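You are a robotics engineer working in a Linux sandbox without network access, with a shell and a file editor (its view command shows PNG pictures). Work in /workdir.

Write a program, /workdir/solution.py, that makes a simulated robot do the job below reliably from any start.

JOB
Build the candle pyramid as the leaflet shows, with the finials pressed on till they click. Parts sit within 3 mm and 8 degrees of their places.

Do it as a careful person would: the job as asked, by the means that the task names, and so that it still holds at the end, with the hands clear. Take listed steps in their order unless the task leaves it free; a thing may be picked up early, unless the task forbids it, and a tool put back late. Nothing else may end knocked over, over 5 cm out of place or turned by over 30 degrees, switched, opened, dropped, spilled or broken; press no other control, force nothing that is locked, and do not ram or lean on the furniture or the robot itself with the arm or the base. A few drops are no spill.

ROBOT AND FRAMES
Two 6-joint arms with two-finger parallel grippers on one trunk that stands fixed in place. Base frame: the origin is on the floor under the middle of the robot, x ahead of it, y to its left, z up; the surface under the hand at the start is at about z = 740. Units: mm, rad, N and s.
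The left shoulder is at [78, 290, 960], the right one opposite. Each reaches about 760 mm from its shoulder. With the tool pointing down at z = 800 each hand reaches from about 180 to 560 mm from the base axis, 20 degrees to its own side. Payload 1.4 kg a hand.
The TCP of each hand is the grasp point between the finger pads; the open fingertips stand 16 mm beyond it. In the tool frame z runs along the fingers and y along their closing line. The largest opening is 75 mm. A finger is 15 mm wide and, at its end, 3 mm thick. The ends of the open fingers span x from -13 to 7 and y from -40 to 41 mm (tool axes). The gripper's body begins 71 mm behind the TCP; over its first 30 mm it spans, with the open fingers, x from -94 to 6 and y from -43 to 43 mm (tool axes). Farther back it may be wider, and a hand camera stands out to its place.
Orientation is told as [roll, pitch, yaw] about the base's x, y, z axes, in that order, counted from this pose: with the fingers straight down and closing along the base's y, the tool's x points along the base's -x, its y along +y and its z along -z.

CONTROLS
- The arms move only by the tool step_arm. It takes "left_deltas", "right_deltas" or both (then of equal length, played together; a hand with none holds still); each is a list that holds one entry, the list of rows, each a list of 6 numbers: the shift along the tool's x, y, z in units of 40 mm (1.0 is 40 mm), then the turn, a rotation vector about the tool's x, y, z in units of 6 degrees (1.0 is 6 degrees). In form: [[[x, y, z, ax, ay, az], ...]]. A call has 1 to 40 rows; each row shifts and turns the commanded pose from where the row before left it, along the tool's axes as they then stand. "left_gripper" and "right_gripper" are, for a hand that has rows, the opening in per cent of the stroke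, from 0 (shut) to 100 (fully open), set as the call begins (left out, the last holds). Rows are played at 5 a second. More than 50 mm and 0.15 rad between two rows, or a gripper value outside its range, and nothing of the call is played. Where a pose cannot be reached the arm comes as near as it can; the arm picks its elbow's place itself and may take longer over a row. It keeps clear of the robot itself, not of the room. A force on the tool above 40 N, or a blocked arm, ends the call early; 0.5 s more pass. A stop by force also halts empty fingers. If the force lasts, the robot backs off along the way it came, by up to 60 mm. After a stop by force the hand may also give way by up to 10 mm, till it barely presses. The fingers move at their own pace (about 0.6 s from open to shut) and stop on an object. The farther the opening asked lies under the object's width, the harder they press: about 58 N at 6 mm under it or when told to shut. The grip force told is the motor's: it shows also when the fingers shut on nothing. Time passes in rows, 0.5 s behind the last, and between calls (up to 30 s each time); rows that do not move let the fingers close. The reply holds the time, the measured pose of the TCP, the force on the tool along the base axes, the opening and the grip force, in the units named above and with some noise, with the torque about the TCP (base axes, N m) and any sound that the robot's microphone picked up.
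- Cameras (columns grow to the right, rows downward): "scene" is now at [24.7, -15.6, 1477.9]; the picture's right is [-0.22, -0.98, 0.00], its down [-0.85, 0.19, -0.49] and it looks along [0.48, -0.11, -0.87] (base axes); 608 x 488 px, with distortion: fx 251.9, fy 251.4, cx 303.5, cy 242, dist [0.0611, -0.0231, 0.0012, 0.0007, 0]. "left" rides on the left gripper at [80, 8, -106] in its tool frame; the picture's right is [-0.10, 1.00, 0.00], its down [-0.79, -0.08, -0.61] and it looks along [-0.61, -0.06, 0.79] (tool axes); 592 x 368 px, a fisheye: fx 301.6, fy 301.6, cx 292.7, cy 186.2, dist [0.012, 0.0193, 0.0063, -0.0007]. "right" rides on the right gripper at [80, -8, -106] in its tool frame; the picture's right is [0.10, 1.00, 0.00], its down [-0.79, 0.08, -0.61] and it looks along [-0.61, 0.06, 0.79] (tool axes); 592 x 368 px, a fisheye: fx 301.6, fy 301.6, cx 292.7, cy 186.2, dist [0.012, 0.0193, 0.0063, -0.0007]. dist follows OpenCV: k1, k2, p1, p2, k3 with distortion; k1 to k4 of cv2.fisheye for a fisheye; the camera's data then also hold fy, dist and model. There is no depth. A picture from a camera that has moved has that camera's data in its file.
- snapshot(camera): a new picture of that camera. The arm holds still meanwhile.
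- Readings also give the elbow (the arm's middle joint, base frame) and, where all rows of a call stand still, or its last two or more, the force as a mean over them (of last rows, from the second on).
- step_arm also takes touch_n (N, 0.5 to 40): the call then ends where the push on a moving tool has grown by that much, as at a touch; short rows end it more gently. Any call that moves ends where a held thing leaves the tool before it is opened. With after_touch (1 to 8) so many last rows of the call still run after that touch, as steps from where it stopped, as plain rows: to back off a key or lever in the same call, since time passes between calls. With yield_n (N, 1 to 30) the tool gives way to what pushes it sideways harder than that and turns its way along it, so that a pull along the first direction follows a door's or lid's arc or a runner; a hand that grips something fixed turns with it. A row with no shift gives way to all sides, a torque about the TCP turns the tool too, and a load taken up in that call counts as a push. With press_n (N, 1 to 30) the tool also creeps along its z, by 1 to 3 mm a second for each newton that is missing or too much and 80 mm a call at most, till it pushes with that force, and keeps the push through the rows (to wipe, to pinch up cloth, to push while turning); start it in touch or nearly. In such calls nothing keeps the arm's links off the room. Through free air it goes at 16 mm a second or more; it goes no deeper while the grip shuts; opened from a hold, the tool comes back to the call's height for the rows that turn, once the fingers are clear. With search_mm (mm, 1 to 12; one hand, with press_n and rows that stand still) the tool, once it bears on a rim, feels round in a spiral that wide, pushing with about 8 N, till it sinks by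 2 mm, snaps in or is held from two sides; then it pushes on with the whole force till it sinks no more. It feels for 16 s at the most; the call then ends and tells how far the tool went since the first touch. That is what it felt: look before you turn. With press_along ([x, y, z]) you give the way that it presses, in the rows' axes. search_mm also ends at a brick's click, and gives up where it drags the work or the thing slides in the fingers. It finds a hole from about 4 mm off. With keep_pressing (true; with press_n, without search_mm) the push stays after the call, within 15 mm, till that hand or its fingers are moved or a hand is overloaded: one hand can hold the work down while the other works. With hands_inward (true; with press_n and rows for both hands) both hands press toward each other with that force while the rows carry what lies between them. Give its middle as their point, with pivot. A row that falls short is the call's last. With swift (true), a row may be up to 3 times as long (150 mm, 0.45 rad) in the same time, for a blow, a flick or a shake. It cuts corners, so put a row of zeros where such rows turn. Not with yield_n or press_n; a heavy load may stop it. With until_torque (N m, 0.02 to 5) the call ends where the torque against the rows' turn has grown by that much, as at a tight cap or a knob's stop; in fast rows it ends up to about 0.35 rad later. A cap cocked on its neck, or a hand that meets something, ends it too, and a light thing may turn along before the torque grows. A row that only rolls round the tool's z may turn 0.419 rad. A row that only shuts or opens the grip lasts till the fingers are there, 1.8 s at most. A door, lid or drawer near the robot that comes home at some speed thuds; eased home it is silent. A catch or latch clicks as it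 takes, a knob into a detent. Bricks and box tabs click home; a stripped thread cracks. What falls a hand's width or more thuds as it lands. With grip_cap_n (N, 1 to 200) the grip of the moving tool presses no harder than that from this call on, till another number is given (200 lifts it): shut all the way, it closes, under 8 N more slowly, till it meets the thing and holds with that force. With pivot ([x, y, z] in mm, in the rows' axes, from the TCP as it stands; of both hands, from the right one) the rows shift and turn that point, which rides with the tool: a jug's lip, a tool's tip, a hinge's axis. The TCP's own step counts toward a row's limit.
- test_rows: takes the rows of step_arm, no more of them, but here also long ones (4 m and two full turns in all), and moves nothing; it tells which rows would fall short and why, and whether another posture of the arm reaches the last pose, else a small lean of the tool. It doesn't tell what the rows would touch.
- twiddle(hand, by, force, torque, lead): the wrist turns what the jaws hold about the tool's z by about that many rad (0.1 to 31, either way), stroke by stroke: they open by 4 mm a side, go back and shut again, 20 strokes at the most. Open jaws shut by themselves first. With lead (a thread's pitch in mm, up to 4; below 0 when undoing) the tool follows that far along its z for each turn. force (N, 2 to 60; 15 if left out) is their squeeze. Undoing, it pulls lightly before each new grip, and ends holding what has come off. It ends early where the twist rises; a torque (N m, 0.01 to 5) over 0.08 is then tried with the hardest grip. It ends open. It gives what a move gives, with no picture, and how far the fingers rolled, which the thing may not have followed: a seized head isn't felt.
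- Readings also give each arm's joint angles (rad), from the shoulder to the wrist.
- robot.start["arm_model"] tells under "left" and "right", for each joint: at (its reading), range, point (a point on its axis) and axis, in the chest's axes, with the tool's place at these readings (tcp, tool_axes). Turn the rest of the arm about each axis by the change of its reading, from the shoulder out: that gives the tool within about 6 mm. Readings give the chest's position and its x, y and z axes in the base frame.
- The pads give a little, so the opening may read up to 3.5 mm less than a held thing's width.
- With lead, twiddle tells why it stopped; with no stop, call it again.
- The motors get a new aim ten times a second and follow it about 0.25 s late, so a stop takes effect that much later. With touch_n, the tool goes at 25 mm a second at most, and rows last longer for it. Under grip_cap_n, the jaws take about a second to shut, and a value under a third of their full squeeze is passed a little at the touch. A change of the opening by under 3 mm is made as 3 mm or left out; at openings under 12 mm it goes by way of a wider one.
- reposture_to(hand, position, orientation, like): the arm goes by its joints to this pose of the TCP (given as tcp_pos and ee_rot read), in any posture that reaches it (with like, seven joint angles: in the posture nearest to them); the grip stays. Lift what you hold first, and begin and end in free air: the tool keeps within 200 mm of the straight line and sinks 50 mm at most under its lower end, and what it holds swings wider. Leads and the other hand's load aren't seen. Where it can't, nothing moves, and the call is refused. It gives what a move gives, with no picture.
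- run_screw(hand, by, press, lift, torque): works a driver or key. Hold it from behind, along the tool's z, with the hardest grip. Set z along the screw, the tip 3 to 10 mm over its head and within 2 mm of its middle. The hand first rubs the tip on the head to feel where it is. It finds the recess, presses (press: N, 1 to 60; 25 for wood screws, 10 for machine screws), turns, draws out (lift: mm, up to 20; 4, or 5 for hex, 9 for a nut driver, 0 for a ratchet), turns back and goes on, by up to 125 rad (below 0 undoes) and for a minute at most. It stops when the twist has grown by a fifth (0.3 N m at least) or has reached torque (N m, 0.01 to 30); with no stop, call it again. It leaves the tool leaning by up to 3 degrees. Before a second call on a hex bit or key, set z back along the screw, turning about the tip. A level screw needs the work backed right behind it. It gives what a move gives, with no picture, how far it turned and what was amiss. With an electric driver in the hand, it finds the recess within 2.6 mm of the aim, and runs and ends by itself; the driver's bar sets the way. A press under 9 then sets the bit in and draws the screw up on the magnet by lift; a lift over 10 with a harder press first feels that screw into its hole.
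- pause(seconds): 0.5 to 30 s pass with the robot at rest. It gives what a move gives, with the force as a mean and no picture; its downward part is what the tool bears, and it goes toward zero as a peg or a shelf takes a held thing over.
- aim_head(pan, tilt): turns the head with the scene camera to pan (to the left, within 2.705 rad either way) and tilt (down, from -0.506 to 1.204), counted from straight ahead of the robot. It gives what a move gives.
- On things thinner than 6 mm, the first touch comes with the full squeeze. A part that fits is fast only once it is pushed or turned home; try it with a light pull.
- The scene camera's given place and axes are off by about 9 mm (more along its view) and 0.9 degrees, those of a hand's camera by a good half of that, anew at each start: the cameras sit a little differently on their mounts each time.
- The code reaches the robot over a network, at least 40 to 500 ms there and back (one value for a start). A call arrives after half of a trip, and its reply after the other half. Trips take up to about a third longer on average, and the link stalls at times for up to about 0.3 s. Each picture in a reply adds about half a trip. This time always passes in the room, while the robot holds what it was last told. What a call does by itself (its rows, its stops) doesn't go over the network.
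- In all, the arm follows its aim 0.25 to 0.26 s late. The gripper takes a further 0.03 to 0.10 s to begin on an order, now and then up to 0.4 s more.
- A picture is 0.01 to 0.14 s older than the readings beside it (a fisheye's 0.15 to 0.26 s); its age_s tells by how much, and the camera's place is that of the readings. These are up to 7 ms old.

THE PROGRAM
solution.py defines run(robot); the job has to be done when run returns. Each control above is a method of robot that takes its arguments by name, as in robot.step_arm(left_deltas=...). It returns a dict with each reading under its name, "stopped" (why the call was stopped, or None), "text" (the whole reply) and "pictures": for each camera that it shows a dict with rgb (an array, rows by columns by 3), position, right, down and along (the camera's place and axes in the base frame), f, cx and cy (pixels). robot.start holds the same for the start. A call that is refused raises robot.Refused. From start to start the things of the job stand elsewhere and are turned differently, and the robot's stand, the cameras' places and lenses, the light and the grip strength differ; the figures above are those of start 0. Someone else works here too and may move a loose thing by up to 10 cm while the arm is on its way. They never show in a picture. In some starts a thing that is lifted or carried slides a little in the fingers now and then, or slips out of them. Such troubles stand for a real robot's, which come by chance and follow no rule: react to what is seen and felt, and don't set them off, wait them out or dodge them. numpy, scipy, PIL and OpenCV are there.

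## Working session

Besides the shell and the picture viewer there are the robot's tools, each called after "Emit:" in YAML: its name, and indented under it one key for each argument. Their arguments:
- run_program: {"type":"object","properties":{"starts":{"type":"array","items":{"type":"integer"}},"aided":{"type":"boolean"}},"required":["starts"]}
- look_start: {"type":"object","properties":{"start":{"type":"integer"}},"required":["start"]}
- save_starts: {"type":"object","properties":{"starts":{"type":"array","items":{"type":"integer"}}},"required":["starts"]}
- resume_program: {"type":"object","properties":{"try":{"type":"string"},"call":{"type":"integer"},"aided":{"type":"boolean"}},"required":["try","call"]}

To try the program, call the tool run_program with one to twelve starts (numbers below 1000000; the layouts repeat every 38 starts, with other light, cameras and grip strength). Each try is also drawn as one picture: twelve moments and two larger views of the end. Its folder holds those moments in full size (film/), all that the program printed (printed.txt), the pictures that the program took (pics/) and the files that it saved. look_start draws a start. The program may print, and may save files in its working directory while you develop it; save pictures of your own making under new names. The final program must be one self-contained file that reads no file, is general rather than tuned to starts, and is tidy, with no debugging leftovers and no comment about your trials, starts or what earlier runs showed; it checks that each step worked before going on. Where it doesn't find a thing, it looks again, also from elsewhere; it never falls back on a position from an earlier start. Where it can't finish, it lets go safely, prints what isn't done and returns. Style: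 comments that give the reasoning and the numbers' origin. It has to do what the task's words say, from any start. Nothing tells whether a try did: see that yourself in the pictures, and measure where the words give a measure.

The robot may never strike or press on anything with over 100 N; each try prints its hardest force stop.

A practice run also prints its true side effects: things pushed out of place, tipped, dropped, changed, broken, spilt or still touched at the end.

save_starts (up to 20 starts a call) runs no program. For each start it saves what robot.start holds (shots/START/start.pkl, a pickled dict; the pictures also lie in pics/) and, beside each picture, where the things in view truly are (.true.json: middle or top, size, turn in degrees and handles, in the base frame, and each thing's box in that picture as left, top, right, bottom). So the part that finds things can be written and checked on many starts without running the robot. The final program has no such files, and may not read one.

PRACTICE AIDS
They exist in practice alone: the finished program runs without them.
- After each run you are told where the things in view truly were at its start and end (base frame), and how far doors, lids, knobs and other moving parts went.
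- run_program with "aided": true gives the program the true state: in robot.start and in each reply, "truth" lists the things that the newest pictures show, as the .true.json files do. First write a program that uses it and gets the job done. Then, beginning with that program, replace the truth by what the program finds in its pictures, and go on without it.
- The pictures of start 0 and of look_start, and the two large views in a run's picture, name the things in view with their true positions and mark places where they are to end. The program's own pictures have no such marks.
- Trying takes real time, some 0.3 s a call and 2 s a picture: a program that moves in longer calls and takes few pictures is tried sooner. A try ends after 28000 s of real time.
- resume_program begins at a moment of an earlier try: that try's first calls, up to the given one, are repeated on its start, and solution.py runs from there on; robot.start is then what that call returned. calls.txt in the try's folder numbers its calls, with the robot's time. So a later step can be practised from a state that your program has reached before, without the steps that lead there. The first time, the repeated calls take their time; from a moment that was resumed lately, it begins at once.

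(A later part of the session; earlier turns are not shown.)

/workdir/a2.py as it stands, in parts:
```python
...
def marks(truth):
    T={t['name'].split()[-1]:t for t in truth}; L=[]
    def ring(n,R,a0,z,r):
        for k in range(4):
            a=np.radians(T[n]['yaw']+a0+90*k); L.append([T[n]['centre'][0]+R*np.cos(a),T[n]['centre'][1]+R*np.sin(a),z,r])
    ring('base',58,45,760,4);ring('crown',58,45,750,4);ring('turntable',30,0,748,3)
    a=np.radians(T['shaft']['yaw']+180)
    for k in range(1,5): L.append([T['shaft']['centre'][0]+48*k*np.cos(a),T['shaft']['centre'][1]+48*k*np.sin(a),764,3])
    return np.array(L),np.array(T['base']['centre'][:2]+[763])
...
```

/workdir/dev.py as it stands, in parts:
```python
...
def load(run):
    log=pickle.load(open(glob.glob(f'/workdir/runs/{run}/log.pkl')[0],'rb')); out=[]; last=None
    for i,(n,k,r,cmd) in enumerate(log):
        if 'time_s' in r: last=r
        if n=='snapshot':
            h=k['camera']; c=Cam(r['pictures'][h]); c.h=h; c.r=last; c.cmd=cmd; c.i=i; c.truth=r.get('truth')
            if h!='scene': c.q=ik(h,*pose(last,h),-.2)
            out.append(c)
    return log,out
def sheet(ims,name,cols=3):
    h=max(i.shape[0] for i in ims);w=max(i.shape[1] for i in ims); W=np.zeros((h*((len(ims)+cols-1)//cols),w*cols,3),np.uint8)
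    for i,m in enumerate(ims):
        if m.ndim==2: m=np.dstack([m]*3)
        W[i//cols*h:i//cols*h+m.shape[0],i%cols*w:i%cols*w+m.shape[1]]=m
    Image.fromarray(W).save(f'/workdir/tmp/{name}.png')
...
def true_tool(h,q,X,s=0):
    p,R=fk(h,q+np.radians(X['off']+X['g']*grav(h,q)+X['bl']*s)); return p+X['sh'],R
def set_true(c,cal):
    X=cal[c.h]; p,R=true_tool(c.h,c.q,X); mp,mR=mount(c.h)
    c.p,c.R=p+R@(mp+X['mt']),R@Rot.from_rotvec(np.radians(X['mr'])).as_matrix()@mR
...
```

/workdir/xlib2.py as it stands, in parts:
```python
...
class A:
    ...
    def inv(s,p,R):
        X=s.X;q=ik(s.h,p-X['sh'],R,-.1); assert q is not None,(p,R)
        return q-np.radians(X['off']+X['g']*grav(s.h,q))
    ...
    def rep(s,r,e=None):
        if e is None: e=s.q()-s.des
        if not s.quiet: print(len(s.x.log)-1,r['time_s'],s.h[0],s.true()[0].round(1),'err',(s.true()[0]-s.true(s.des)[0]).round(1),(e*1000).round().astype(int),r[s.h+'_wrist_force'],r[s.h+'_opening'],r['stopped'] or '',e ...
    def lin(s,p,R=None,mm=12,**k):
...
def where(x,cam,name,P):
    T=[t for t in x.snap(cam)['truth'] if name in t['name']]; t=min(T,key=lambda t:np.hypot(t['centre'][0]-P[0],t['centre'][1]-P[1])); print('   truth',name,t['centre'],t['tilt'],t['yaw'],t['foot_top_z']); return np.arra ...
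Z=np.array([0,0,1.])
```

View /workdir/tmp/a.png

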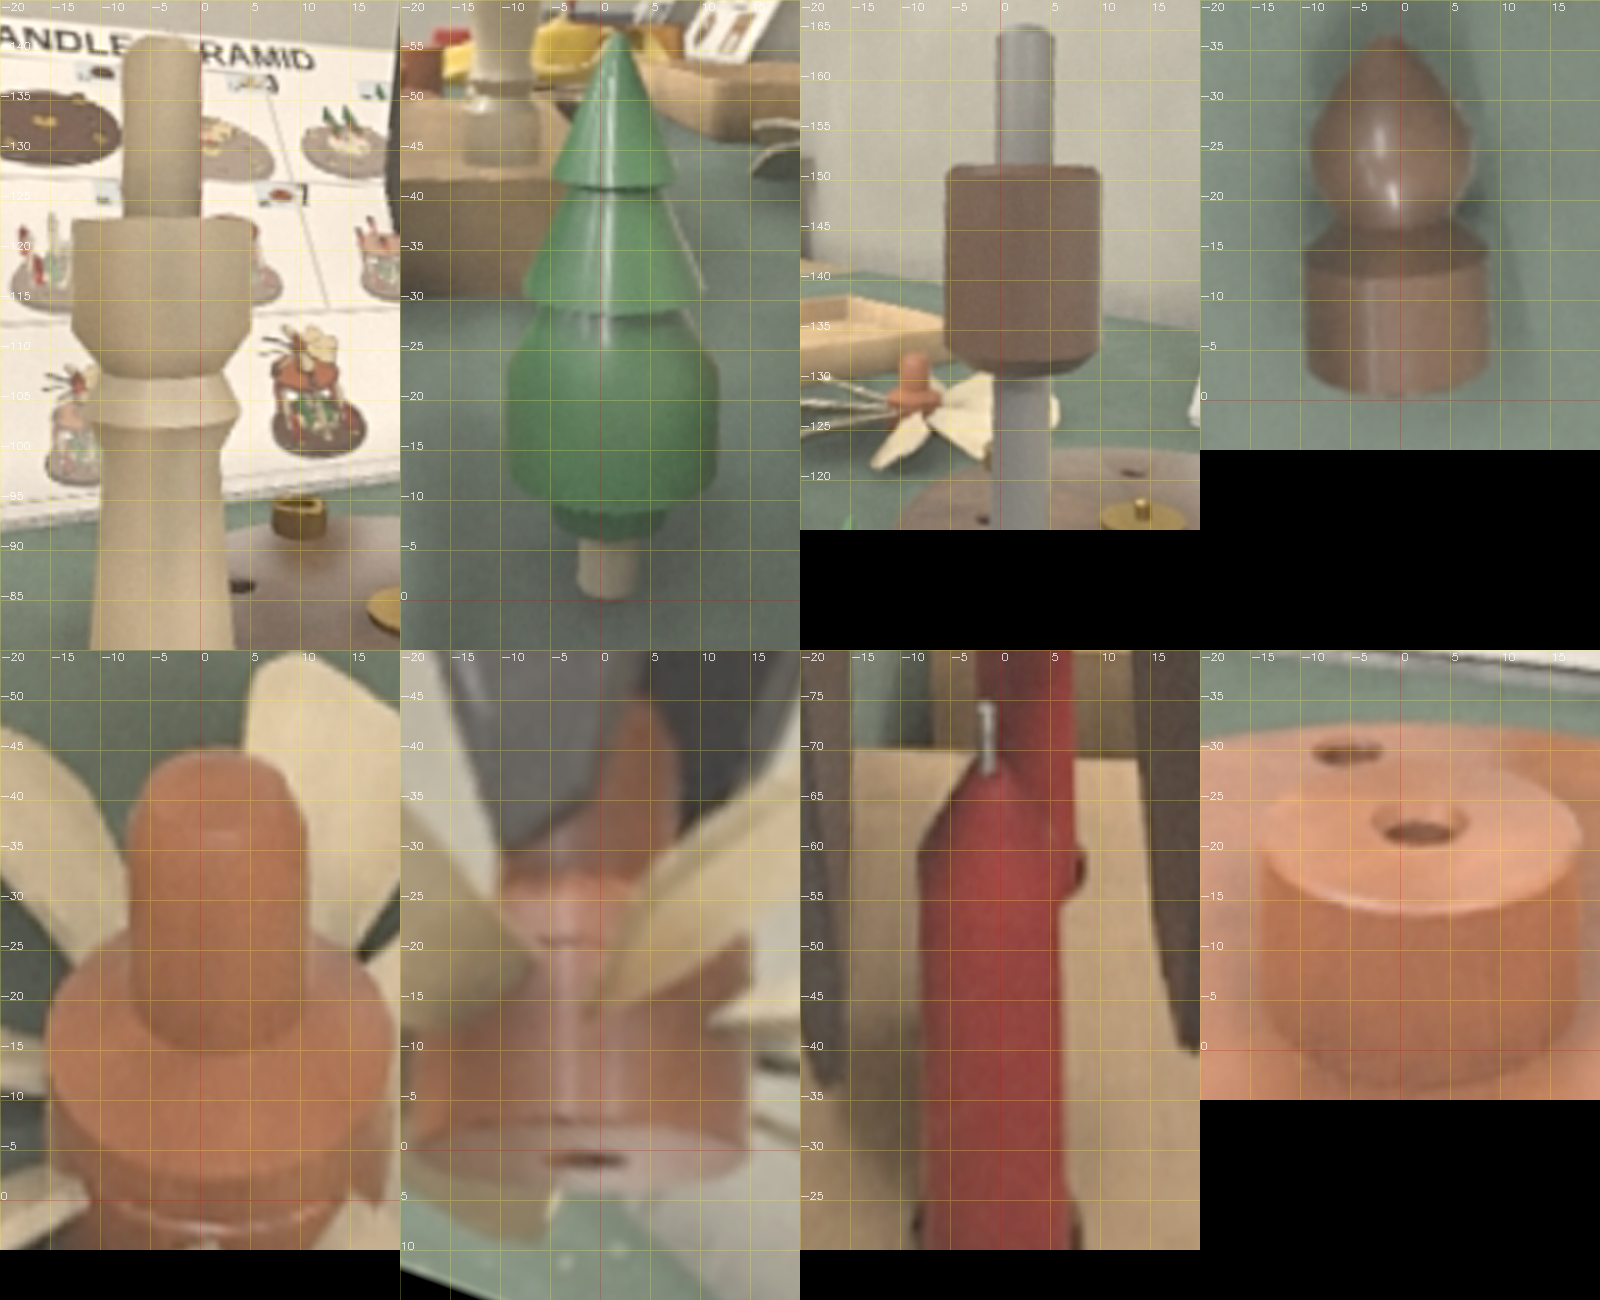

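```bash
mkdir -p /workdir/src && cd /workdir/src && cat > p1_frames.py <<'E'
"""Builds the candle pyramid in the order of its leaflet.

The arms are soft and their readings are off by degrees, while the fits leave about a
millimetre. So the program first calibrates each arm on the pyramid's base, keeps a model
of every part, and lines each part up with its seat by fitting both outlines in the
pictures of the hands. Lengths are in mm and angles in rad, unless a name says degrees.
"""
import itertools

import cv2
import numpy as np
from scipy import ndimage
from scipy.optimize import least_squares
from scipy.spatial import ConvexHull, cKDTree
from scipy.spatial.transform import Rotation

TABLE = 740.0
UP = np.array([0.0, 0.0, 1.0])
DEG = np.pi / 180


class Trouble(Exception):
    """A step did not work; the text says what was seen or felt."""


# ---------------------------------------------------------------- frames

def frame(position=(0, 0, 0), rotation=np.eye(3)):
    pose = np.eye(4)
    pose[:3, :3], pose[:3, 3] = rotation, position
    return pose


def turn(vector):
    return cv2.Rodrigues(np.array(vector, float))[0]


def turn_x(angle):
    return turn([angle, 0, 0])


def turn_y(angle):
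    return turn([0, angle, 0])


def turn_z(angle):
    return turn([0, 0, angle])


def turn_vector(rotation):
    return Rotation.from_matrix(rotation).as_rotvec()


def turn_between(a, b):
    """The shortest turn that takes direction a to direction b."""
    axis = np.cross(a, b)
    sine = np.linalg.norm(axis)
    return turn(axis / (sine + 1e-12) * np.arctan2(sine, a @ b))


def twist(vector):
    return frame(vector[:3], turn(vector[3:]))


def twist_of(pose):
    return np.r_[pose[:3, 3], turn_vector(pose[:3, :3])]


def inverse(pose):
    return frame(-pose[:3, 3] @ pose[:3, :3], pose[:3, :3].T)


def moved(pose, points):
    return points @ pose[:3, :3].T + pose[:3, 3]


def shifted(pose, shift):
    return frame(pose[:3, 3] + shift, pose[:3, :3])


def adjoint(pose):
    """Takes a small twist from a pose's own axes to those that the pose is given in."""
    rotation = pose[:3, :3]
    return np.block([[rotation, np.cross(pose[:3, 3], rotation.T).T], [np.zeros((3, 3)), rotation]])


def unit(vectors):
    return vectors / (np.linalg.norm(vectors, axis=-1, keepdims=True) + 1e-12)


def level(angle):
    """The level direction (or directions) of that bearing."""
    return np.stack([np.cos(angle), np.sin(angle), 0 * angle], -1)


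def bearing(vector):
    return np.arctan2(vector[1], vector[0])


def wrapped(angle, period=2 * np.pi):
    return (angle + period / 2) % period - period / 2


def tilt_of(pose):
    return np.arccos(np.clip(pose[2, 2], -1, 1))


def attitude(heading, lean):
    """Tool axes with a level closing line and the fingers leaning toward the heading."""
    return turn_z(heading) @ turn_y(-lean) @ np.diag([-1.0, 1.0, -1.0])


class Node:
    """A pose within its parent's, with the slack (one sigma, parent's axes) that a look may take up."""

    def __init__(self, local, slack, parent=None):
        self.local, self.slack, self.parent = local, np.array(slack, float), parent

    @property
    def pose(self):
        return self.local if self.parent is None else self.parent.pose @ self.local

    @property
    def place(self):
        return self.pose[:3, 3].copy()

    def chain(self):
        return [self] + (self.parent.chain() if self.parent else [])

    def hang(self, parent, pose, slack):
        self.parent, self.slack = parent, np.array(slack, float)
        self.local = pose if parent is None else inverse(parent.pose) @ pose

    def adjust(self, step):
        self.local = frame(self.local[:3, 3] + step[:3], turn(step[3:]) @ self.local[:3, :3])

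    def slack_frame(self):
        return frame(self.place, self.parent.pose[:3, :3] if self.parent else np.eye(3))


E
cat > p2_shapes.py <<'E'
# ---------------------------------------------------------------- shapes

# Each colour as log(red / green), log(blue / green) and log(brightness), counted from the
# bench's green, then the spread of each. They were sampled on the parts in pictures.
COLOURS = {
    "bench": (0.0, 0.0, -0.1, 0.07, 0.07, 0.5),
    "maple": (0.31, -0.12, 0.45, 0.07, 0.10, 0.35),
    "beech": (0.46, -0.20, 0.30, 0.07, 0.10, 0.40),
    "cherry": (0.82, -0.26, 0.10, 0.14, 0.14, 0.40),
    "walnut": (0.55, -0.08, -0.35, 0.14, 0.10, 0.35),
    "red": (1.45, 0.10, -0.30, 0.35, 0.18, 0.45),
    "fir": (-0.36, -0.40, -0.35, 0.20, 0.16, 0.50),
    "brass": (0.48, -0.95, -0.15, 0.14, 0.35, 0.60),
    "steel": (0.27, 0.08, 0.00, 0.08, 0.10, 0.60),
    "hand": (0.25, 0.10, -0.80, 0.08, 0.10, 0.45),
}
COLOUR_NAMES = list(COLOURS)


class Lathe:
    """A turned solid, upright at (x, y), from its profile of (height, radius) pairs."""

    def __init__(self, colour, profile, at=(0, 0)):
        self.colour, self.at = colour, np.array([at[0], at[1], 0.0])
        closed = np.array([(profile[0][0], 0)] + profile + [(profile[-1][0], 0)], float)
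        self.z, self.r = closed.T
        self.rise, self.flare = np.diff(self.z), np.diff(self.r)
        self.walls = np.flatnonzero(self.rise > 0)

    def outline(self, eye, spacing):
        """Points of the outline as seen from the eye, with tangents and outward directions."""
        eye = eye - self.at
        normals = unit(np.c_[self.rise, -self.flare])
        for i in self.walls:
            # Rays graze a cone where cos(angle from the eye) = its radius at eye level / distance.
            cosine = (self.r[i] + self.flare[i] / self.rise[i] * (eye[2] - self.z[i])) / np.hypot(*eye[:2])
            count = round(np.hypot(self.rise[i], self.flare[i]) / spacing)
            if abs(cosine) < 1 and count:
                share = (np.arange(count)[:, None] + 0.5) / count
                for out in level(bearing(eye) + np.arccos(cosine) * np.array([-1, 1])):
                    along = out * self.flare[i] + UP * self.rise[i]
                    yield self.at + out * self.r[i] + UP * self.z[i] + share * along, along, out
        for i in range(1, len(self.z) - 1):
            below, above = normals[i - 1], normals[i]
            if below[0] * above[1] - below[1] * above[0] > 0.05:
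                out = ring_directions(self.r[i], spacing)
                points = out * self.r[i] + UP * self.z[i]
                sight = np.c_[((eye - points) * out).sum(1), eye[2] - points[:, 2]]
                rim = (sight @ below) * (sight @ above) < 0
                mean = below + above
                yield self.at + points[rim], np.cross(UP, out[rim]), out[rim] * mean[0] + UP * mean[1]

    def hides(self, points, eye, margin):
        """Which of the points lie behind or in the solid, grown by the margin."""
        i = self.walls
        start, ray = (points - self.at)[:, None], (eye - points)[:, None] + 1e-9
        pad = max(margin, -0.05)
        ends = np.stack([self.z[i] - pad - start[..., 2], self.z[i + 1] + pad - start[..., 2]]) / ray[..., 2]
        first, last = np.maximum(ends.min(0), 0), np.minimum(ends.max(0), 1)
        slope = self.flare[i] / self.rise[i]
        radius, growth = self.r[i] + margin + slope * (start[..., 2] - self.z[i]), slope * ray[..., 2]
        a = (ray[..., :2] ** 2).sum(-1) - growth ** 2
        b = (start * ray)[..., :2].sum(-1) - radius * growth
        t = np.stack([first, last, np.clip(-b / (a + 1e-9), first, last)])
        widest = np.maximum(self.r[i], self.r[i + 1]) + margin
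        off_axis = np.hypot(start[..., 0] + t * ray[..., 0], start[..., 1] + t * ray[..., 1])
        return ((off_axis < np.minimum(radius + t * growth, widest)).any(0) & (first < last)).any(1)

    def distance(self, points):
        i = self.walls
        points = points - self.at
        out = np.hypot(points[:, :1], points[:, 1:2]) - np.maximum(self.r[i], self.r[i + 1])
        beyond = np.maximum(self.z[i] - points[:, 2:], points[:, 2:] - self.z[i + 1])
        return np.where((out > 0) & (beyond > 0), np.hypot(out, beyond), np.maximum(out, beyond)).min(1)

    def skin(self, spacing):
        heights = np.unique(np.r_[self.z, np.arange(self.z[0], self.z[-1], spacing)])
        rings = list(zip(self.z, self.r)) + list(zip(heights, np.interp(heights, self.z, self.r)))
        rings += [(self.z[0], r) for r in np.arange(spacing, self.r[1], spacing)]
        return self.at + np.vstack([ring_directions(r, spacing, 6) * r + UP * z for z, r in set(rings)])


def ring_directions(radius, spacing, fewest=14):
    count = int(np.clip(2 * np.pi * radius / spacing, fewest, 90))
    return level(np.arange(count) * 2 * np.pi / count)


class Block:
    """The convex solid around some corners."""

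    def __init__(self, colour, corners):
        self.colour, self.corners = colour, np.array(corners, float)
        hull = ConvexHull(self.corners)
        self.normals, self.offsets, self.faces = hull.equations[:, :3], hull.equations[:, 3], hull.simplices
        self.edges = np.array([(f, g, *np.delete(self.faces[f], k))
                               for f, around in enumerate(hull.neighbors) for k, g in enumerate(around) if f < g])

    def outline(self, eye, spacing):
        facing = self.normals @ eye + self.offsets > 0
        for f, g, a, b in self.edges[facing[self.edges[:, 0]] != facing[self.edges[:, 1]]]:
            along = self.corners[b] - self.corners[a]
            count = round(np.linalg.norm(along) / spacing / 2)
            share = (np.arange(count)[:, None] + 0.5) / max(count, 1)
            yield self.corners[a] + share * along, along, self.normals[f] + self.normals[g]

    def hides(self, points, eye, margin):
        height = points @ self.normals.T + self.offsets - margin
        rate = (eye - points) @ self.normals.T + 1e-12
        first = np.where(rate < 0, -height / rate, 0).max(1).clip(0)
        return first < np.where(rate > 0, -height / rate, 1).min(1).clip(None, 1)

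    def distance(self, points):
        return (points @ self.normals.T + self.offsets).max(1)

    def skin(self, spacing):
        points = []
        for a, b, c in self.corners[self.faces]:
            n = int(2 * max(np.linalg.norm([b - a, c - a], axis=1)) / spacing) + 1
            points += [a + (b - a) * i / n + (c - a) * j / n for i in range(n + 1) for j in range(n + 1 - i)]
        points = np.array(points)
        return np.r_[self.corners, points[np.unique(points // spacing, axis=0, return_index=True)[1]]]


def box(colour, xs, ys, zs):
    return Block(colour, list(itertools.product(xs, ys, zs)))


class Hole:
    """The mouth of a hole in a level face of the given colour."""

    def __init__(self, colour, centre, radius):
        self.colour, self.centre, self.radius = colour, np.array(centre, float), radius

    def outline(self, eye, spacing):
        if unit(eye - self.centre)[2] > 0.25:
            out = ring_directions(self.radius, spacing)
            yield self.centre + out * self.radius, np.cross(UP, out), -out


class Shape:
    """Solids and holes in a part's own frame: the origin under its foot, z along its axis."""

    def __init__(self, name, solids, holes=()):
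        self.name, self.solids, self.holes = name, solids, list(holes)
        self.skin = np.vstack([solid.skin(9.0) for solid in solids])
        self.height = self.skin[:, 2].max()
        self.radius = np.hypot(*self.skin[:, :2].T).max()
        self.middle = (self.skin.min(0) + self.skin.max(0)) / 2
        self.reach = np.linalg.norm(self.skin - self.middle, axis=1).max()

    def outline(self, eye, spacing):
        """Rows of point, tangent, outward direction and the number of the colour inside."""
        rows = [np.zeros((0, 10))]
        for piece in self.solids + self.holes:
            for vectors in piece.outline(eye, spacing):
                colour = np.full((len(vectors[0]), 1), COLOUR_NAMES.index(piece.colour))
                rows.append(np.hstack([*np.broadcast_arrays(*vectors), colour]))
        rows = np.vstack(rows)
        return rows[~self.hides(rows[:, :3], eye, -0.3)]

    def hides(self, points, eye, margin):
        return np.any([solid.hides(points, eye, margin) for solid in self.solids], axis=0)

    def distance(self, points):
        return np.min([solid.distance(points) for solid in self.solids], axis=0)


def four(radius, degrees, height=0.0):
    return level((degrees + 90 * np.arange(4)) * DEG) * radius + UP * height


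def vane(angle):
    outline = [(17, 3.5), (76, 17), (85, 9)]
    corners = np.array([(x, side * y, z) for x, y in outline for side in (-1, 1) for z in (-1, 1)])
    return Block("maple", moved(frame(UP * 14, turn_z(angle) @ turn_x(30 * DEG)), corners))


# The parts were measured in close pictures and with the gripper.
PILLAR_HOLES, CUPS, TREE_HOLES = four(58, 45, 20), four(82, 0, 31), four(30, 0, 9)
BASE = Shape("base", [Lathe("walnut", [(0, 95), (8, 95), (11, 92), (14, 95), (18, 95), (20, 93)]),
                      Lathe("brass", [(20, 16), (23, 16), (23, 3), (30, 3), (31, 2)])]
             + [Lathe("brass", [(20, 10.7), (30.5, 10.7), (31, 10.2)], cup) for cup in CUPS],
             [Hole("walnut", hole, 5.5) for hole in PILLAR_HOLES] + [Hole("brass", cup - UP, 7.5) for cup in CUPS])
TURNTABLE = Shape("turntable", [Lathe("maple", [(0, 43), (8, 43), (9, 42), (9, 9), (26.3, 9), (27, 8.3)])],
                  [Hole("maple", hole, 4.0) for hole in [*TREE_HOLES, UP * 27]])
CROWN = Shape("crown", [Lathe("cherry", [(0, 68), (2, 70), (6, 70), (8, 68), (8, 16), (24, 16), (25, 15)])],
              [Hole("cherry", hole, 5.0) for hole in four(58, 45, 8)] + [Hole("cherry", UP * 25, 4.4)])
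WHEEL = Shape("vane wheel", [Lathe("cherry", [(0, 17), (22, 17), (27, 9), (42, 9), (46, 5.5)])]
              + [vane(36 * DEG * k) for k in range(10)])
PILLAR = Shape("pillar", [Lathe("maple", [
    (0, 4), (1, 5), (11, 5), (11, 9), (24, 9), (27.5, 6.5), (31, 8), (35, 6), (46, 8.4), (55, 8.8), (79, 7.2),
    (98.5, 5.6), (102.5, 7.5), (106.5, 6), (110.5, 9), (121, 9), (121, 4), (138, 4), (139, 3)])])
CANDLE = Shape("candle", [Lathe("red", [(0, 6.3), (1, 7), (57, 7), (66, 1.5)])])
TREE = Shape("tree", [Lathe("maple", [(0, 2.4), (0.7, 3), (7, 3)]), Lathe("fir", [
    (7, 5), (12, 10.5), (22, 10.5), (29, 7.3), (29.5, 9), (40, 5), (40.5, 6.2), (55, 0.8)])])
FINIAL = Shape("finial", [Lathe("walnut", [(0, 9), (11.5, 9), (14.5, 5.5), (18, 7), (22, 8), (27, 5.8), (33, 1)])])
SHAFT = Shape("fan shaft", [Lathe("steel", [(0, 2.3), (0.8, 3), (128, 3)]),
                            Lathe("walnut", [(128, 6), (130, 8), (147.3, 8), (148, 7.3)]),
                            Lathe("steel", [(148, 3), (161.2, 3), (162, 2.3)])])


def finger(side):
    """A finger with its pad at y = 0: a wedge to the tip, and the web behind it."""
    wedge = [(6, 0, 16), (-6, 0, 16), (6, 3, 16), (-6, 3, 16), (8, 0, -60), (8, 22, -58), (-45, 0, -28),
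             (-45, 14, -28), (-45, 0, -64), (-45, 22, -64)]
    web = wedge[6:] + [(-93, 0, -49), (-93, 14, -49), (-94, 0, -68), (-94, 22, -68)]
    return [Block("hand", np.array(corners) * [1, side, 1]) for corners in (wedge, web)]


FINGERS = [Shape("finger", finger(side)) for side in (-1, 1)]
PALM = Shape("palm", [box("hand", (-97, 8), (-44, 44), (-90, -60))])


class Thing(Node):
    def __init__(self, shape, local, slack, parent=None):
        super().__init__(local, slack, parent)
        self.shape = shape

    @property
    def middle(self):
        return moved(self.pose, self.shape.middle)


E
cat > p3_vision.py <<'E'
# ---------------------------------------------------------------- pictures

def sample(image, pixels):
    """The image between its pixels, at an array of (column, row) pairs with three axes."""
    return cv2.remap(image, pixels.astype(np.float32), None, cv2.INTER_CUBIC, borderMode=cv2.BORDER_REPLICATE)


class View(Node):
    """One picture, as a node at its camera."""

    def __init__(self, picture, local, slack, parent=None):
        super().__init__(local, slack, parent)
        self.rgb = np.asarray(picture["rgb"], np.uint8)
        self.size = np.array(self.rgb.shape[1::-1])
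        self.focal = np.array([picture["f"], picture.get("fy", picture["f"])])
        self.centre = np.array([picture["cx"], picture["cy"]])
        self.lens, self.fisheye = picture["dist"], picture["model"] == "fisheye"
        self.bench = np.zeros(3)

    def pixels(self, points):
        """Where points, given in the camera's frame, are in the picture."""
        k = self.lens
        if self.fisheye:
            off_axis = np.hypot(points[..., 0], points[..., 1]) + 1e-9
            angle = np.arctan2(off_axis, points[..., 2]).clip(None, 1.6)
            u = angle ** 2
            flat = points[..., :2] * (angle * np.polyval([*k[::-1], 1], u) / off_axis)[..., None]
        else:
            x, y = np.moveaxis(points[..., :2] / points[..., 2:].clip(1), -1, 0)
            u = (x * x + y * y).clip(None, 3.5)
            gain = np.polyval([k[4], k[1], k[0], 1], u)
            flat = np.stack([x * gain + 2 * k[2] * x * y + k[3] * (u + 2 * x * x),
                             y * gain + 2 * k[3] * x * y + k[2] * (u + 2 * y * y)], -1)
        return flat * self.focal + self.centre

    def project(self, points):
        return self.pixels(moved(inverse(self.pose), points))

    def shows(self, pixels, border=3):
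        return ((pixels > border) & (pixels < self.size - 1 - border)).all(-1)

    def tints(self):
        red, green, blue = cv2.split(cv2.GaussianBlur(self.rgb.astype(np.float32), (0, 0), 0.8) + 3)
        return np.log(cv2.merge([red / green, blue / green, (red + green + blue) / 3]))

    def balance(self, bench):
        """Finds the bench's tint in this picture, starting from the one that is given."""
        tints = self.tints()[::4, ::4].reshape(-1, 3)
        self.bench = np.array(bench)
        for width in (0.10, 0.06, 0.04):
            near = np.linalg.norm(tints[:, :2] - self.bench[:2], axis=1) < width
            if near.mean() > 0.02:
                self.bench = np.r_[np.median(tints[near, :2], 0), np.percentile(tints[near, 2], 70)]

    def likeness(self, colour, tints=None):
        """How well each pixel goes with the colour, from 0 to 1."""
        model = np.float32(COLOURS[colour])
        off = ((self.tints() if tints is None else tints) - np.float32(self.bench) - model[:3]) / model[3:]
        return 1 / (1 + ((off * off).sum(-1) / 6) ** 3)

    def contrast(self):
        """Brightness and two colour differences, since shading changes the latter less."""
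        mix = np.float32([[1 / 3, 1 / 3, 1 / 3], [1, -1, 0], [0.35, 0.35, -0.7]])
        return cv2.GaussianBlur(cv2.transform(self.rgb.astype(np.float32), mix), (0, 0), 0.6)


class Fit:
    """Lays a shape's outline over the edges in a picture.

    It leaves the pose in the camera's frame, the information matrix of that pose, and the
    quality: about the share of the outline that has an edge with the right colour inside.
    """
    EDGE_NOISE = 0.7    # px; well over one edge's scatter, as neighbouring points err alike
    FEWEST = 12

    def __init__(self, view, shape, guess, covariance, screens):
        self.view, self.shape, self.guess, self.pose, self.screens = view, shape, guess, guess, screens
        self.contrast, self.tints = view.contrast(), view.tints()
        self.covariance = covariance + 1e-10 * np.eye(6)
        self.information, self.pull = np.zeros((6, 6)), np.zeros(6)
        self.quality = self.edges = self.filled = 0.0
        if self.draw() and self.search(1.0) > 6 and self.draw():
            self.search(0.25)
        for reach in (3.0, 2.0, 1.5):
            if not self.draw():
                return
            self.refine(reach)

    def draw(self):
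        """Works out the visible outline in pixels and how a twist of the shape moves it."""
        view, pose = self.view, self.pose
        spacing = 2.5 * np.linalg.norm(moved(pose, self.shape.middle)) / view.focal[0]
        rows = self.shape.outline(inverse(pose)[:3, 3], spacing)
        whole = max(len(rows), 1)
        rows = rows[view.shows(view.pixels(moved(pose, rows[:, :3])))]
        for shape, into in self.screens:
            rows = rows[~shape.hides(moved(into @ pose, rows[:, :3]), into[:3, 3], 1.0)]
        self.count, self.share = len(rows), len(rows) / whole
        points = rows[:, :3]
        self.pixels = view.pixels(moved(pose, points))
        by_shift = (view.pixels(moved(pose, points[:, None] + 0.01 * np.eye(3))) - self.pixels[:, None]) / 0.01
        by_shift = by_shift.transpose(0, 2, 1)
        self.flow = np.concatenate([by_shift, np.cross(points[:, None], by_shift)], -1)
        along, out = (np.einsum("nij,nj->ni", by_shift, rows[:, k:k + 3]) for k in (3, 6))
        across = unit(along[:, ::-1] * [1, -1])
        self.normals = across * np.sign((across * out).sum(1, keepdims=True))
        # Spinning a turned part about its own axis leaves its outline where it is.
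        self.flow[np.abs(np.cross(points, rows[:, 6:9])[:, 2]) < 1e-6, :, 5] *= len(self.shape.holes) > 0
        self.colours = rows[:, 9].astype(int)
        return self.count >= self.FEWEST

    def search(self, scale):
        """Tries many poses, ever closer around the best ones; returns how far in px it looked."""
        pick = slice(None, None, self.count // 160 + 1)
        pixels, normals, colours = self.pixels[pick], self.normals[pick], self.colours[pick]
        root = np.linalg.cholesky(self.covariance) * scale
        flow = self.flow[pick] @ root
        spread, axes = np.linalg.eigh(np.einsum("nij,nik->jk", flow, flow) / len(flow))
        spread, flow = np.sqrt(spread.clip(1e-9)), np.float32(flow @ axes)
        if spread.max() < 0.6:
            return 0
        low = np.maximum(pixels.min(0) - 4 * spread.max() - 8, 0).astype(int)
        high = np.minimum(pixels.max(0) + 4 * spread.max() + 8, self.view.size).astype(int)
        window = np.s_[low[1]:high[1], low[0]:high[0]]
        contrast = self.contrast[window]
        dx, dy = (cv2.Sobel(contrast, -1, *order, scale=1 / 8) for order in ((1, 0), (0, 1)))
        edges = [self.strength(np.linalg.norm(dx * np.float32(x) + dy * np.float32(y), axis=2), contrast[..., 0])
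                 for x, y, _ in level(np.arange(8) * np.pi / 8)]
        edges = [np.maximum(edge - 0.6 * edges[k - 4], 0) for k, edge in enumerate(edges)]
        kinds, kind = np.unique(colours, return_inverse=True)
        fills = [self.view.likeness(COLOUR_NAMES[k], self.tints[window]) for k in kinds]
        slant = np.round(bearing(normals.T) * 8 / np.pi).astype(int) % 8
        random = np.random.default_rng(0)
        best, blur, width = np.zeros((1, 6)), np.clip(spread.max() / 3, 1, 8), np.full(6, 1.4)
        while blur > 0.6:
            size = np.ones((int(blur) // 2 * 2 + 1,) * 2)
            maps = np.stack([cv2.GaussianBlur(cv2.dilate(edge, size), (0, 0), 0.7 * blur) for edge in edges]
                            + [cv2.GaussianBlur(fill, (0, 0), 0.7 * blur) for fill in fills])

            def read(layer, at):
                at = np.clip(at + np.float32(0.5 - low), 0, np.float32(high - low - 1)).astype(np.int32)
                return maps[layer, at[..., 1], at[..., 0]].mean(1)

            for _ in range(2):
                tries = np.r_[best, best[random.integers(len(best), size=600)] + random.normal(size=(600, 6)) * width]
                at = np.float32(pixels) + (flow @ np.float32(tries.T)).transpose(2, 0, 1)
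                step = np.float32(normals * (1 + 0.6 * blur))
                score = read(slant, at) + 0.8 * read(8 + kind, at - step) - 0.5 * read(8 + kind, at + step)
                best = tries[np.argsort(0.004 * (tries ** 2).sum(1) - score)[:8]]
                width = np.minimum(0.7 * blur / spread, 0.5)
            blur /= 1.8
        self.pose = self.pose @ twist(root @ axes @ (best[0] * (spread > 0.3)))
        return spread.max()

    @staticmethod
    def strength(slope, brightness):
        """From 0 to 1; half at a step per px of about three times the grain."""
        ratio = (slope / (1.5 + 0.03 * brightness)) ** 2
        return ratio / (1 + ratio)

    def refine(self, reach):
        """One robust least-squares step toward the nearest clear edges within the reach (px)."""
        offsets = np.arange(-4.5, 4.6, 0.5)
        spots = self.pixels[:, None] + offsets[:, None] * self.normals[:, None]
        sideways = (self.normals[:, ::-1] * [1, -1])[:, None]
        strips = np.mean([sample(self.contrast, spots + sideways * s) for s in (-0.9, 0, 0.9)], 0)
        slope = np.linalg.norm(strips[:, 2:] - strips[:, :-2], axis=2)
        before, here, after, offsets = slope[:, :-2], slope[:, 1:-1], slope[:, 2:], offsets[2:-2]
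        merit = here * ((here >= before) & (here > after)) * np.exp(-(offsets / reach) ** 2 / 2)
        peak = np.arange(self.count), merit.argmax(1)
        bend = np.minimum(before + after - 2 * here, -1e-6)
        self.gaps = offsets[peak[1]] + ((before - after) / bend)[peak].clip(-1, 1) / 4
        inside = sample(self.tints, (self.pixels + (self.gaps[:, None].clip(-1, 1) - 1.8) * self.normals)[:, None])[:, 0]
        fill = np.zeros(self.count)
        for k in np.unique(self.colours):
            fill[self.colours == k] = self.view.likeness(COLOUR_NAMES[k], inside[self.colours == k])
        clear = self.strength(here[peak], strips[:, 9, 0]) * (merit[peak] > 0)
        # A seventh unknown lets the whole outline swell, as blur and gloss make it do.
        rates = np.c_[np.einsum("ni,nij->nj", self.normals, self.flow), np.ones(self.count)]
        prior = np.zeros((7, 7))
        prior[:6, :6], prior[6, 6] = np.linalg.inv(self.covariance), 1 / 0.3 ** 2
        drift, step = np.r_[twist_of(inverse(self.guess) @ self.pose), 0], np.zeros(7)
        for _ in range(4):
            self.weights = clear * (0.3 + 0.7 * fill) / (1 + ((self.gaps - rates @ step) / (0.4 * reach)) ** 4)
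            weighted = rates.T * self.weights / self.EDGE_NOISE ** 2
            step = np.linalg.solve(weighted @ rates + prior, weighted @ self.gaps - prior @ drift)
        normal, pull = weighted @ rates, weighted @ (self.gaps - rates[:, :6] @ step[:6])
        swell = normal[:6, 6] / (normal[6, 6] + prior[6, 6])
        self.information, self.pull = normal[:6, :6] - np.outer(swell, normal[6, :6]), pull[:6] - swell * pull[6]
        self.pose = self.pose @ twist(step[:6])
        close = clear / (1 + (self.gaps - rates @ step) ** 4)
        self.edges, self.filled = close.mean(), fill.mean()
        self.quality = (close * (0.25 + 0.75 * fill)).mean()


def screens_of(view, thing, others):
    """Those of the others that may hide some of the thing, each with the camera's pose in its frame."""
    eye, sight = view.place, thing.middle - view.place
    screens = []
    for other in others:
        middle = other.middle - eye
        share = np.clip(middle @ sight / (sight @ sight), 0, 1)
        if other is not thing and np.linalg.norm(middle - share * sight) < other.shape.reach + share * thing.shape.reach:
            screens.append((other.shape, inverse(other.pose) @ view.pose))
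    return screens


GOOD = 0.42


def measure(pairs, others):
    """Fits each (view, thing) pair in turn and lets all nodes that they hang on take up the misfit.

    This is a Kalman filter over the nodes' slack. It returns the fits; poor ones change nothing.
    """
    nodes = list(dict.fromkeys(node for view, thing in pairs for node in view.chain() + thing.chain()))
    covariance = np.diag(np.concatenate([node.slack for node in nodes]) ** 2)
    fits = []
    for view, thing in pairs:
        into = inverse(thing.pose)
        rates = np.hstack([adjoint(into @ node.slack_frame()) * ((node in thing.chain()) - (node in view.chain()))
                           for node in nodes])
        spread = rates @ covariance @ rates.T
        fit = Fit(view, thing.shape, inverse(into @ view.pose), spread, screens_of(view, thing, others))
        fits.append(fit)
        if fit.quality > GOOD:
            gain = covariance @ rates.T @ np.linalg.inv(np.eye(6) + fit.information @ spread)
            steps = gain @ (fit.information @ twist_of(inverse(fit.guess) @ fit.pose) + fit.pull)
            covariance = covariance - gain @ fit.information @ rates @ covariance
            covariance = (covariance + covariance.T) / 2
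            for node, step in zip(nodes, steps.reshape(-1, 6)):
                node.adjust(step)
    return fits


E
cd /workdir && cat > d2.py <<'E'
import os; os.environ['OMP_NUM_THREADS']='1'; os.environ['OPENBLAS_NUM_THREADS']='1'
import glob,pickle,time,json,sys
import dev as D
from dev import sheet
for f in sorted(glob.glob('/workdir/src/p[1-3]*.py')): exec(compile(open(f).read(),f,'exec'))
def overlay(view,fits,zoom=3,size=None,pad=12):
    px=np.vstack([f.pixels for f in fits]+[np.zeros((0,2))])
    if not len(px): px=np.array([[0,0],view.size])
    lo=np.maximum(px.min(0)-pad,0).astype(int); hi=np.minimum(px.max(0)+pad,view.size).astype(int)
    if size: zoom=size/(hi-lo).max()
    im=(np.clip((view.rgb[lo[1]:hi[1],lo[0]:hi[0]]/255.)**.75*1.15,0,1)*255).astype(np.uint8)
    im=cv2.resize(im,None,fx=zoom,fy=zoom,interpolation=cv2.INTER_CUBIC)
    for f in fits:
        W=getattr(f,'weights',None)
        if W is None or len(W)!=len(f.pixels): W=np.zeros(len(f.pixels))
        for p,w in zip(f.pixels,W):
            cv2.circle(im,tuple(int(v) for v in((p-lo+.5)*zoom-.5)*16),20,(0,255,255) if w>.4 else (255,0,255),-1,cv2.LINE_AA,4)
    if view.fisheye: im=im[::-1,::-1].copy()
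    cv2.putText(im,' '.join('%.2f'%f.quality for f in fits),(2,12),0,.45,(255,255,0))
    return im
KIND={'base':BASE,'turntable':TURNTABLE,'crown':CROWN,'wheel':WHEEL,'pillar':PILLAR,'candle':CANDLE,'tree':TREE,'shaft':SHAFT}
def things_of(truth): return [Thing(KIND[t['name'].split()[-1]],frame(t['centre'][:2]+t['foot_top_z'][:1],turn_z(t['yaw']*DEG)),[1,1,.5,.005,.005,.05]) for t in truth if t['tilt']<5 and t['name'].split()[-1] in KIND]
def views_of(run,calf):
    log,cs=D.load(run); cal=pickle.load(open(f'/workdir/tmp/cal_start{calf}.pkl','rb')); out=[]
    for c in cs:
        if c.h=='scene': continue
        D.set_true(c,cal); arm=Node(frame(*D.true_tool(c.h,c.q,cal[c.h])),[3,3,3,.01,.01,.01])
        v=View(log[c.i][2]['pictures'][c.h],inverse(arm.pose)@frame(c.p,c.R),[0]*6,arm); v.balance([-.22,-.15,4.5]); v.truth=c.truth; v.h=c.h; v.open=c.r[c.h+'_opening']
        v.hand=[Thing(s,frame([0,k*v.open/2,0]),[0]*6,arm) for s,k in zip(FINGERS+[PALM],(-1,1,0))]; out.append(v)
    return out
E
cat > t1.py <<'E'
from d2 import *
V=views_of('016_start10',10); ims=[]
for k,sh,P in((0,PILLAR,(312,133)),(1,WHEEL,0),(2,WHEEL,0),(3,TREE,(320,10)),(4,BASE,0),(5,CROWN,0),(6,CROWN,0),(7,SHAFT,0),(7,BASE,0),(10,TURNTABLE,0),(7,CANDLE,(258,181)),(7,PILLAR,(312,133))):
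    v=V[k]; T=things_of(v.truth); t=min([t for t in T if t.shape is sh],key=lambda t:np.linalg.norm(t.place[:2]-P)); t0=time.time()
    f=measure([(v,t)],T+v.hand); print(k,sh.name,v.bench,f[0].count,'%.2f %.2f t%.2f'%(f[0].edges,f[0].filled,time.time()-t0)); ims.append(overlay(v,f,size=440))
sheet(ims,'a',4)
E
python3 t1.py
```

```text
0 pillar [-0.22 -0.15  4.5 ] 210 0.75 0.92 t0.08
1 vane wheel [-0.22 -0.15  4.5 ] 494 0.32 0.64 t0.12
2 vane wheel [-0.22 -0.15  4.5 ] 517 0.32 0.62 t0.06
3 tree [-0.22 -0.15  4.5 ] 231 0.66 0.63 t0.06
4 base [-0.11 -0.16  4.3 ] 455 0.61 0.64 t0.11
5 crown [-0.13 -0.16  4.42] 128 0.77 0.38 t0.03
6 crown [-0.12 -0.16  4.56] 244 0.65 0.64 t0.06
7 fan shaft [-0.22 -0.15  4.5 ] 190 0.85 0.98 t0.07
7 base [-0.22 -0.15  4.5 ] 229 0.66 0.87 t0.05
10 turntable [-0.13 -0.16  4.45] 188 0.70 0.91 t0.03
7 candle [-0.22 -0.15  4.5 ] 54 0.69 0.74 t0.02
7 pillar [-0.22 -0.15  4.5 ] 125 0.73 0.93 t0.03
```

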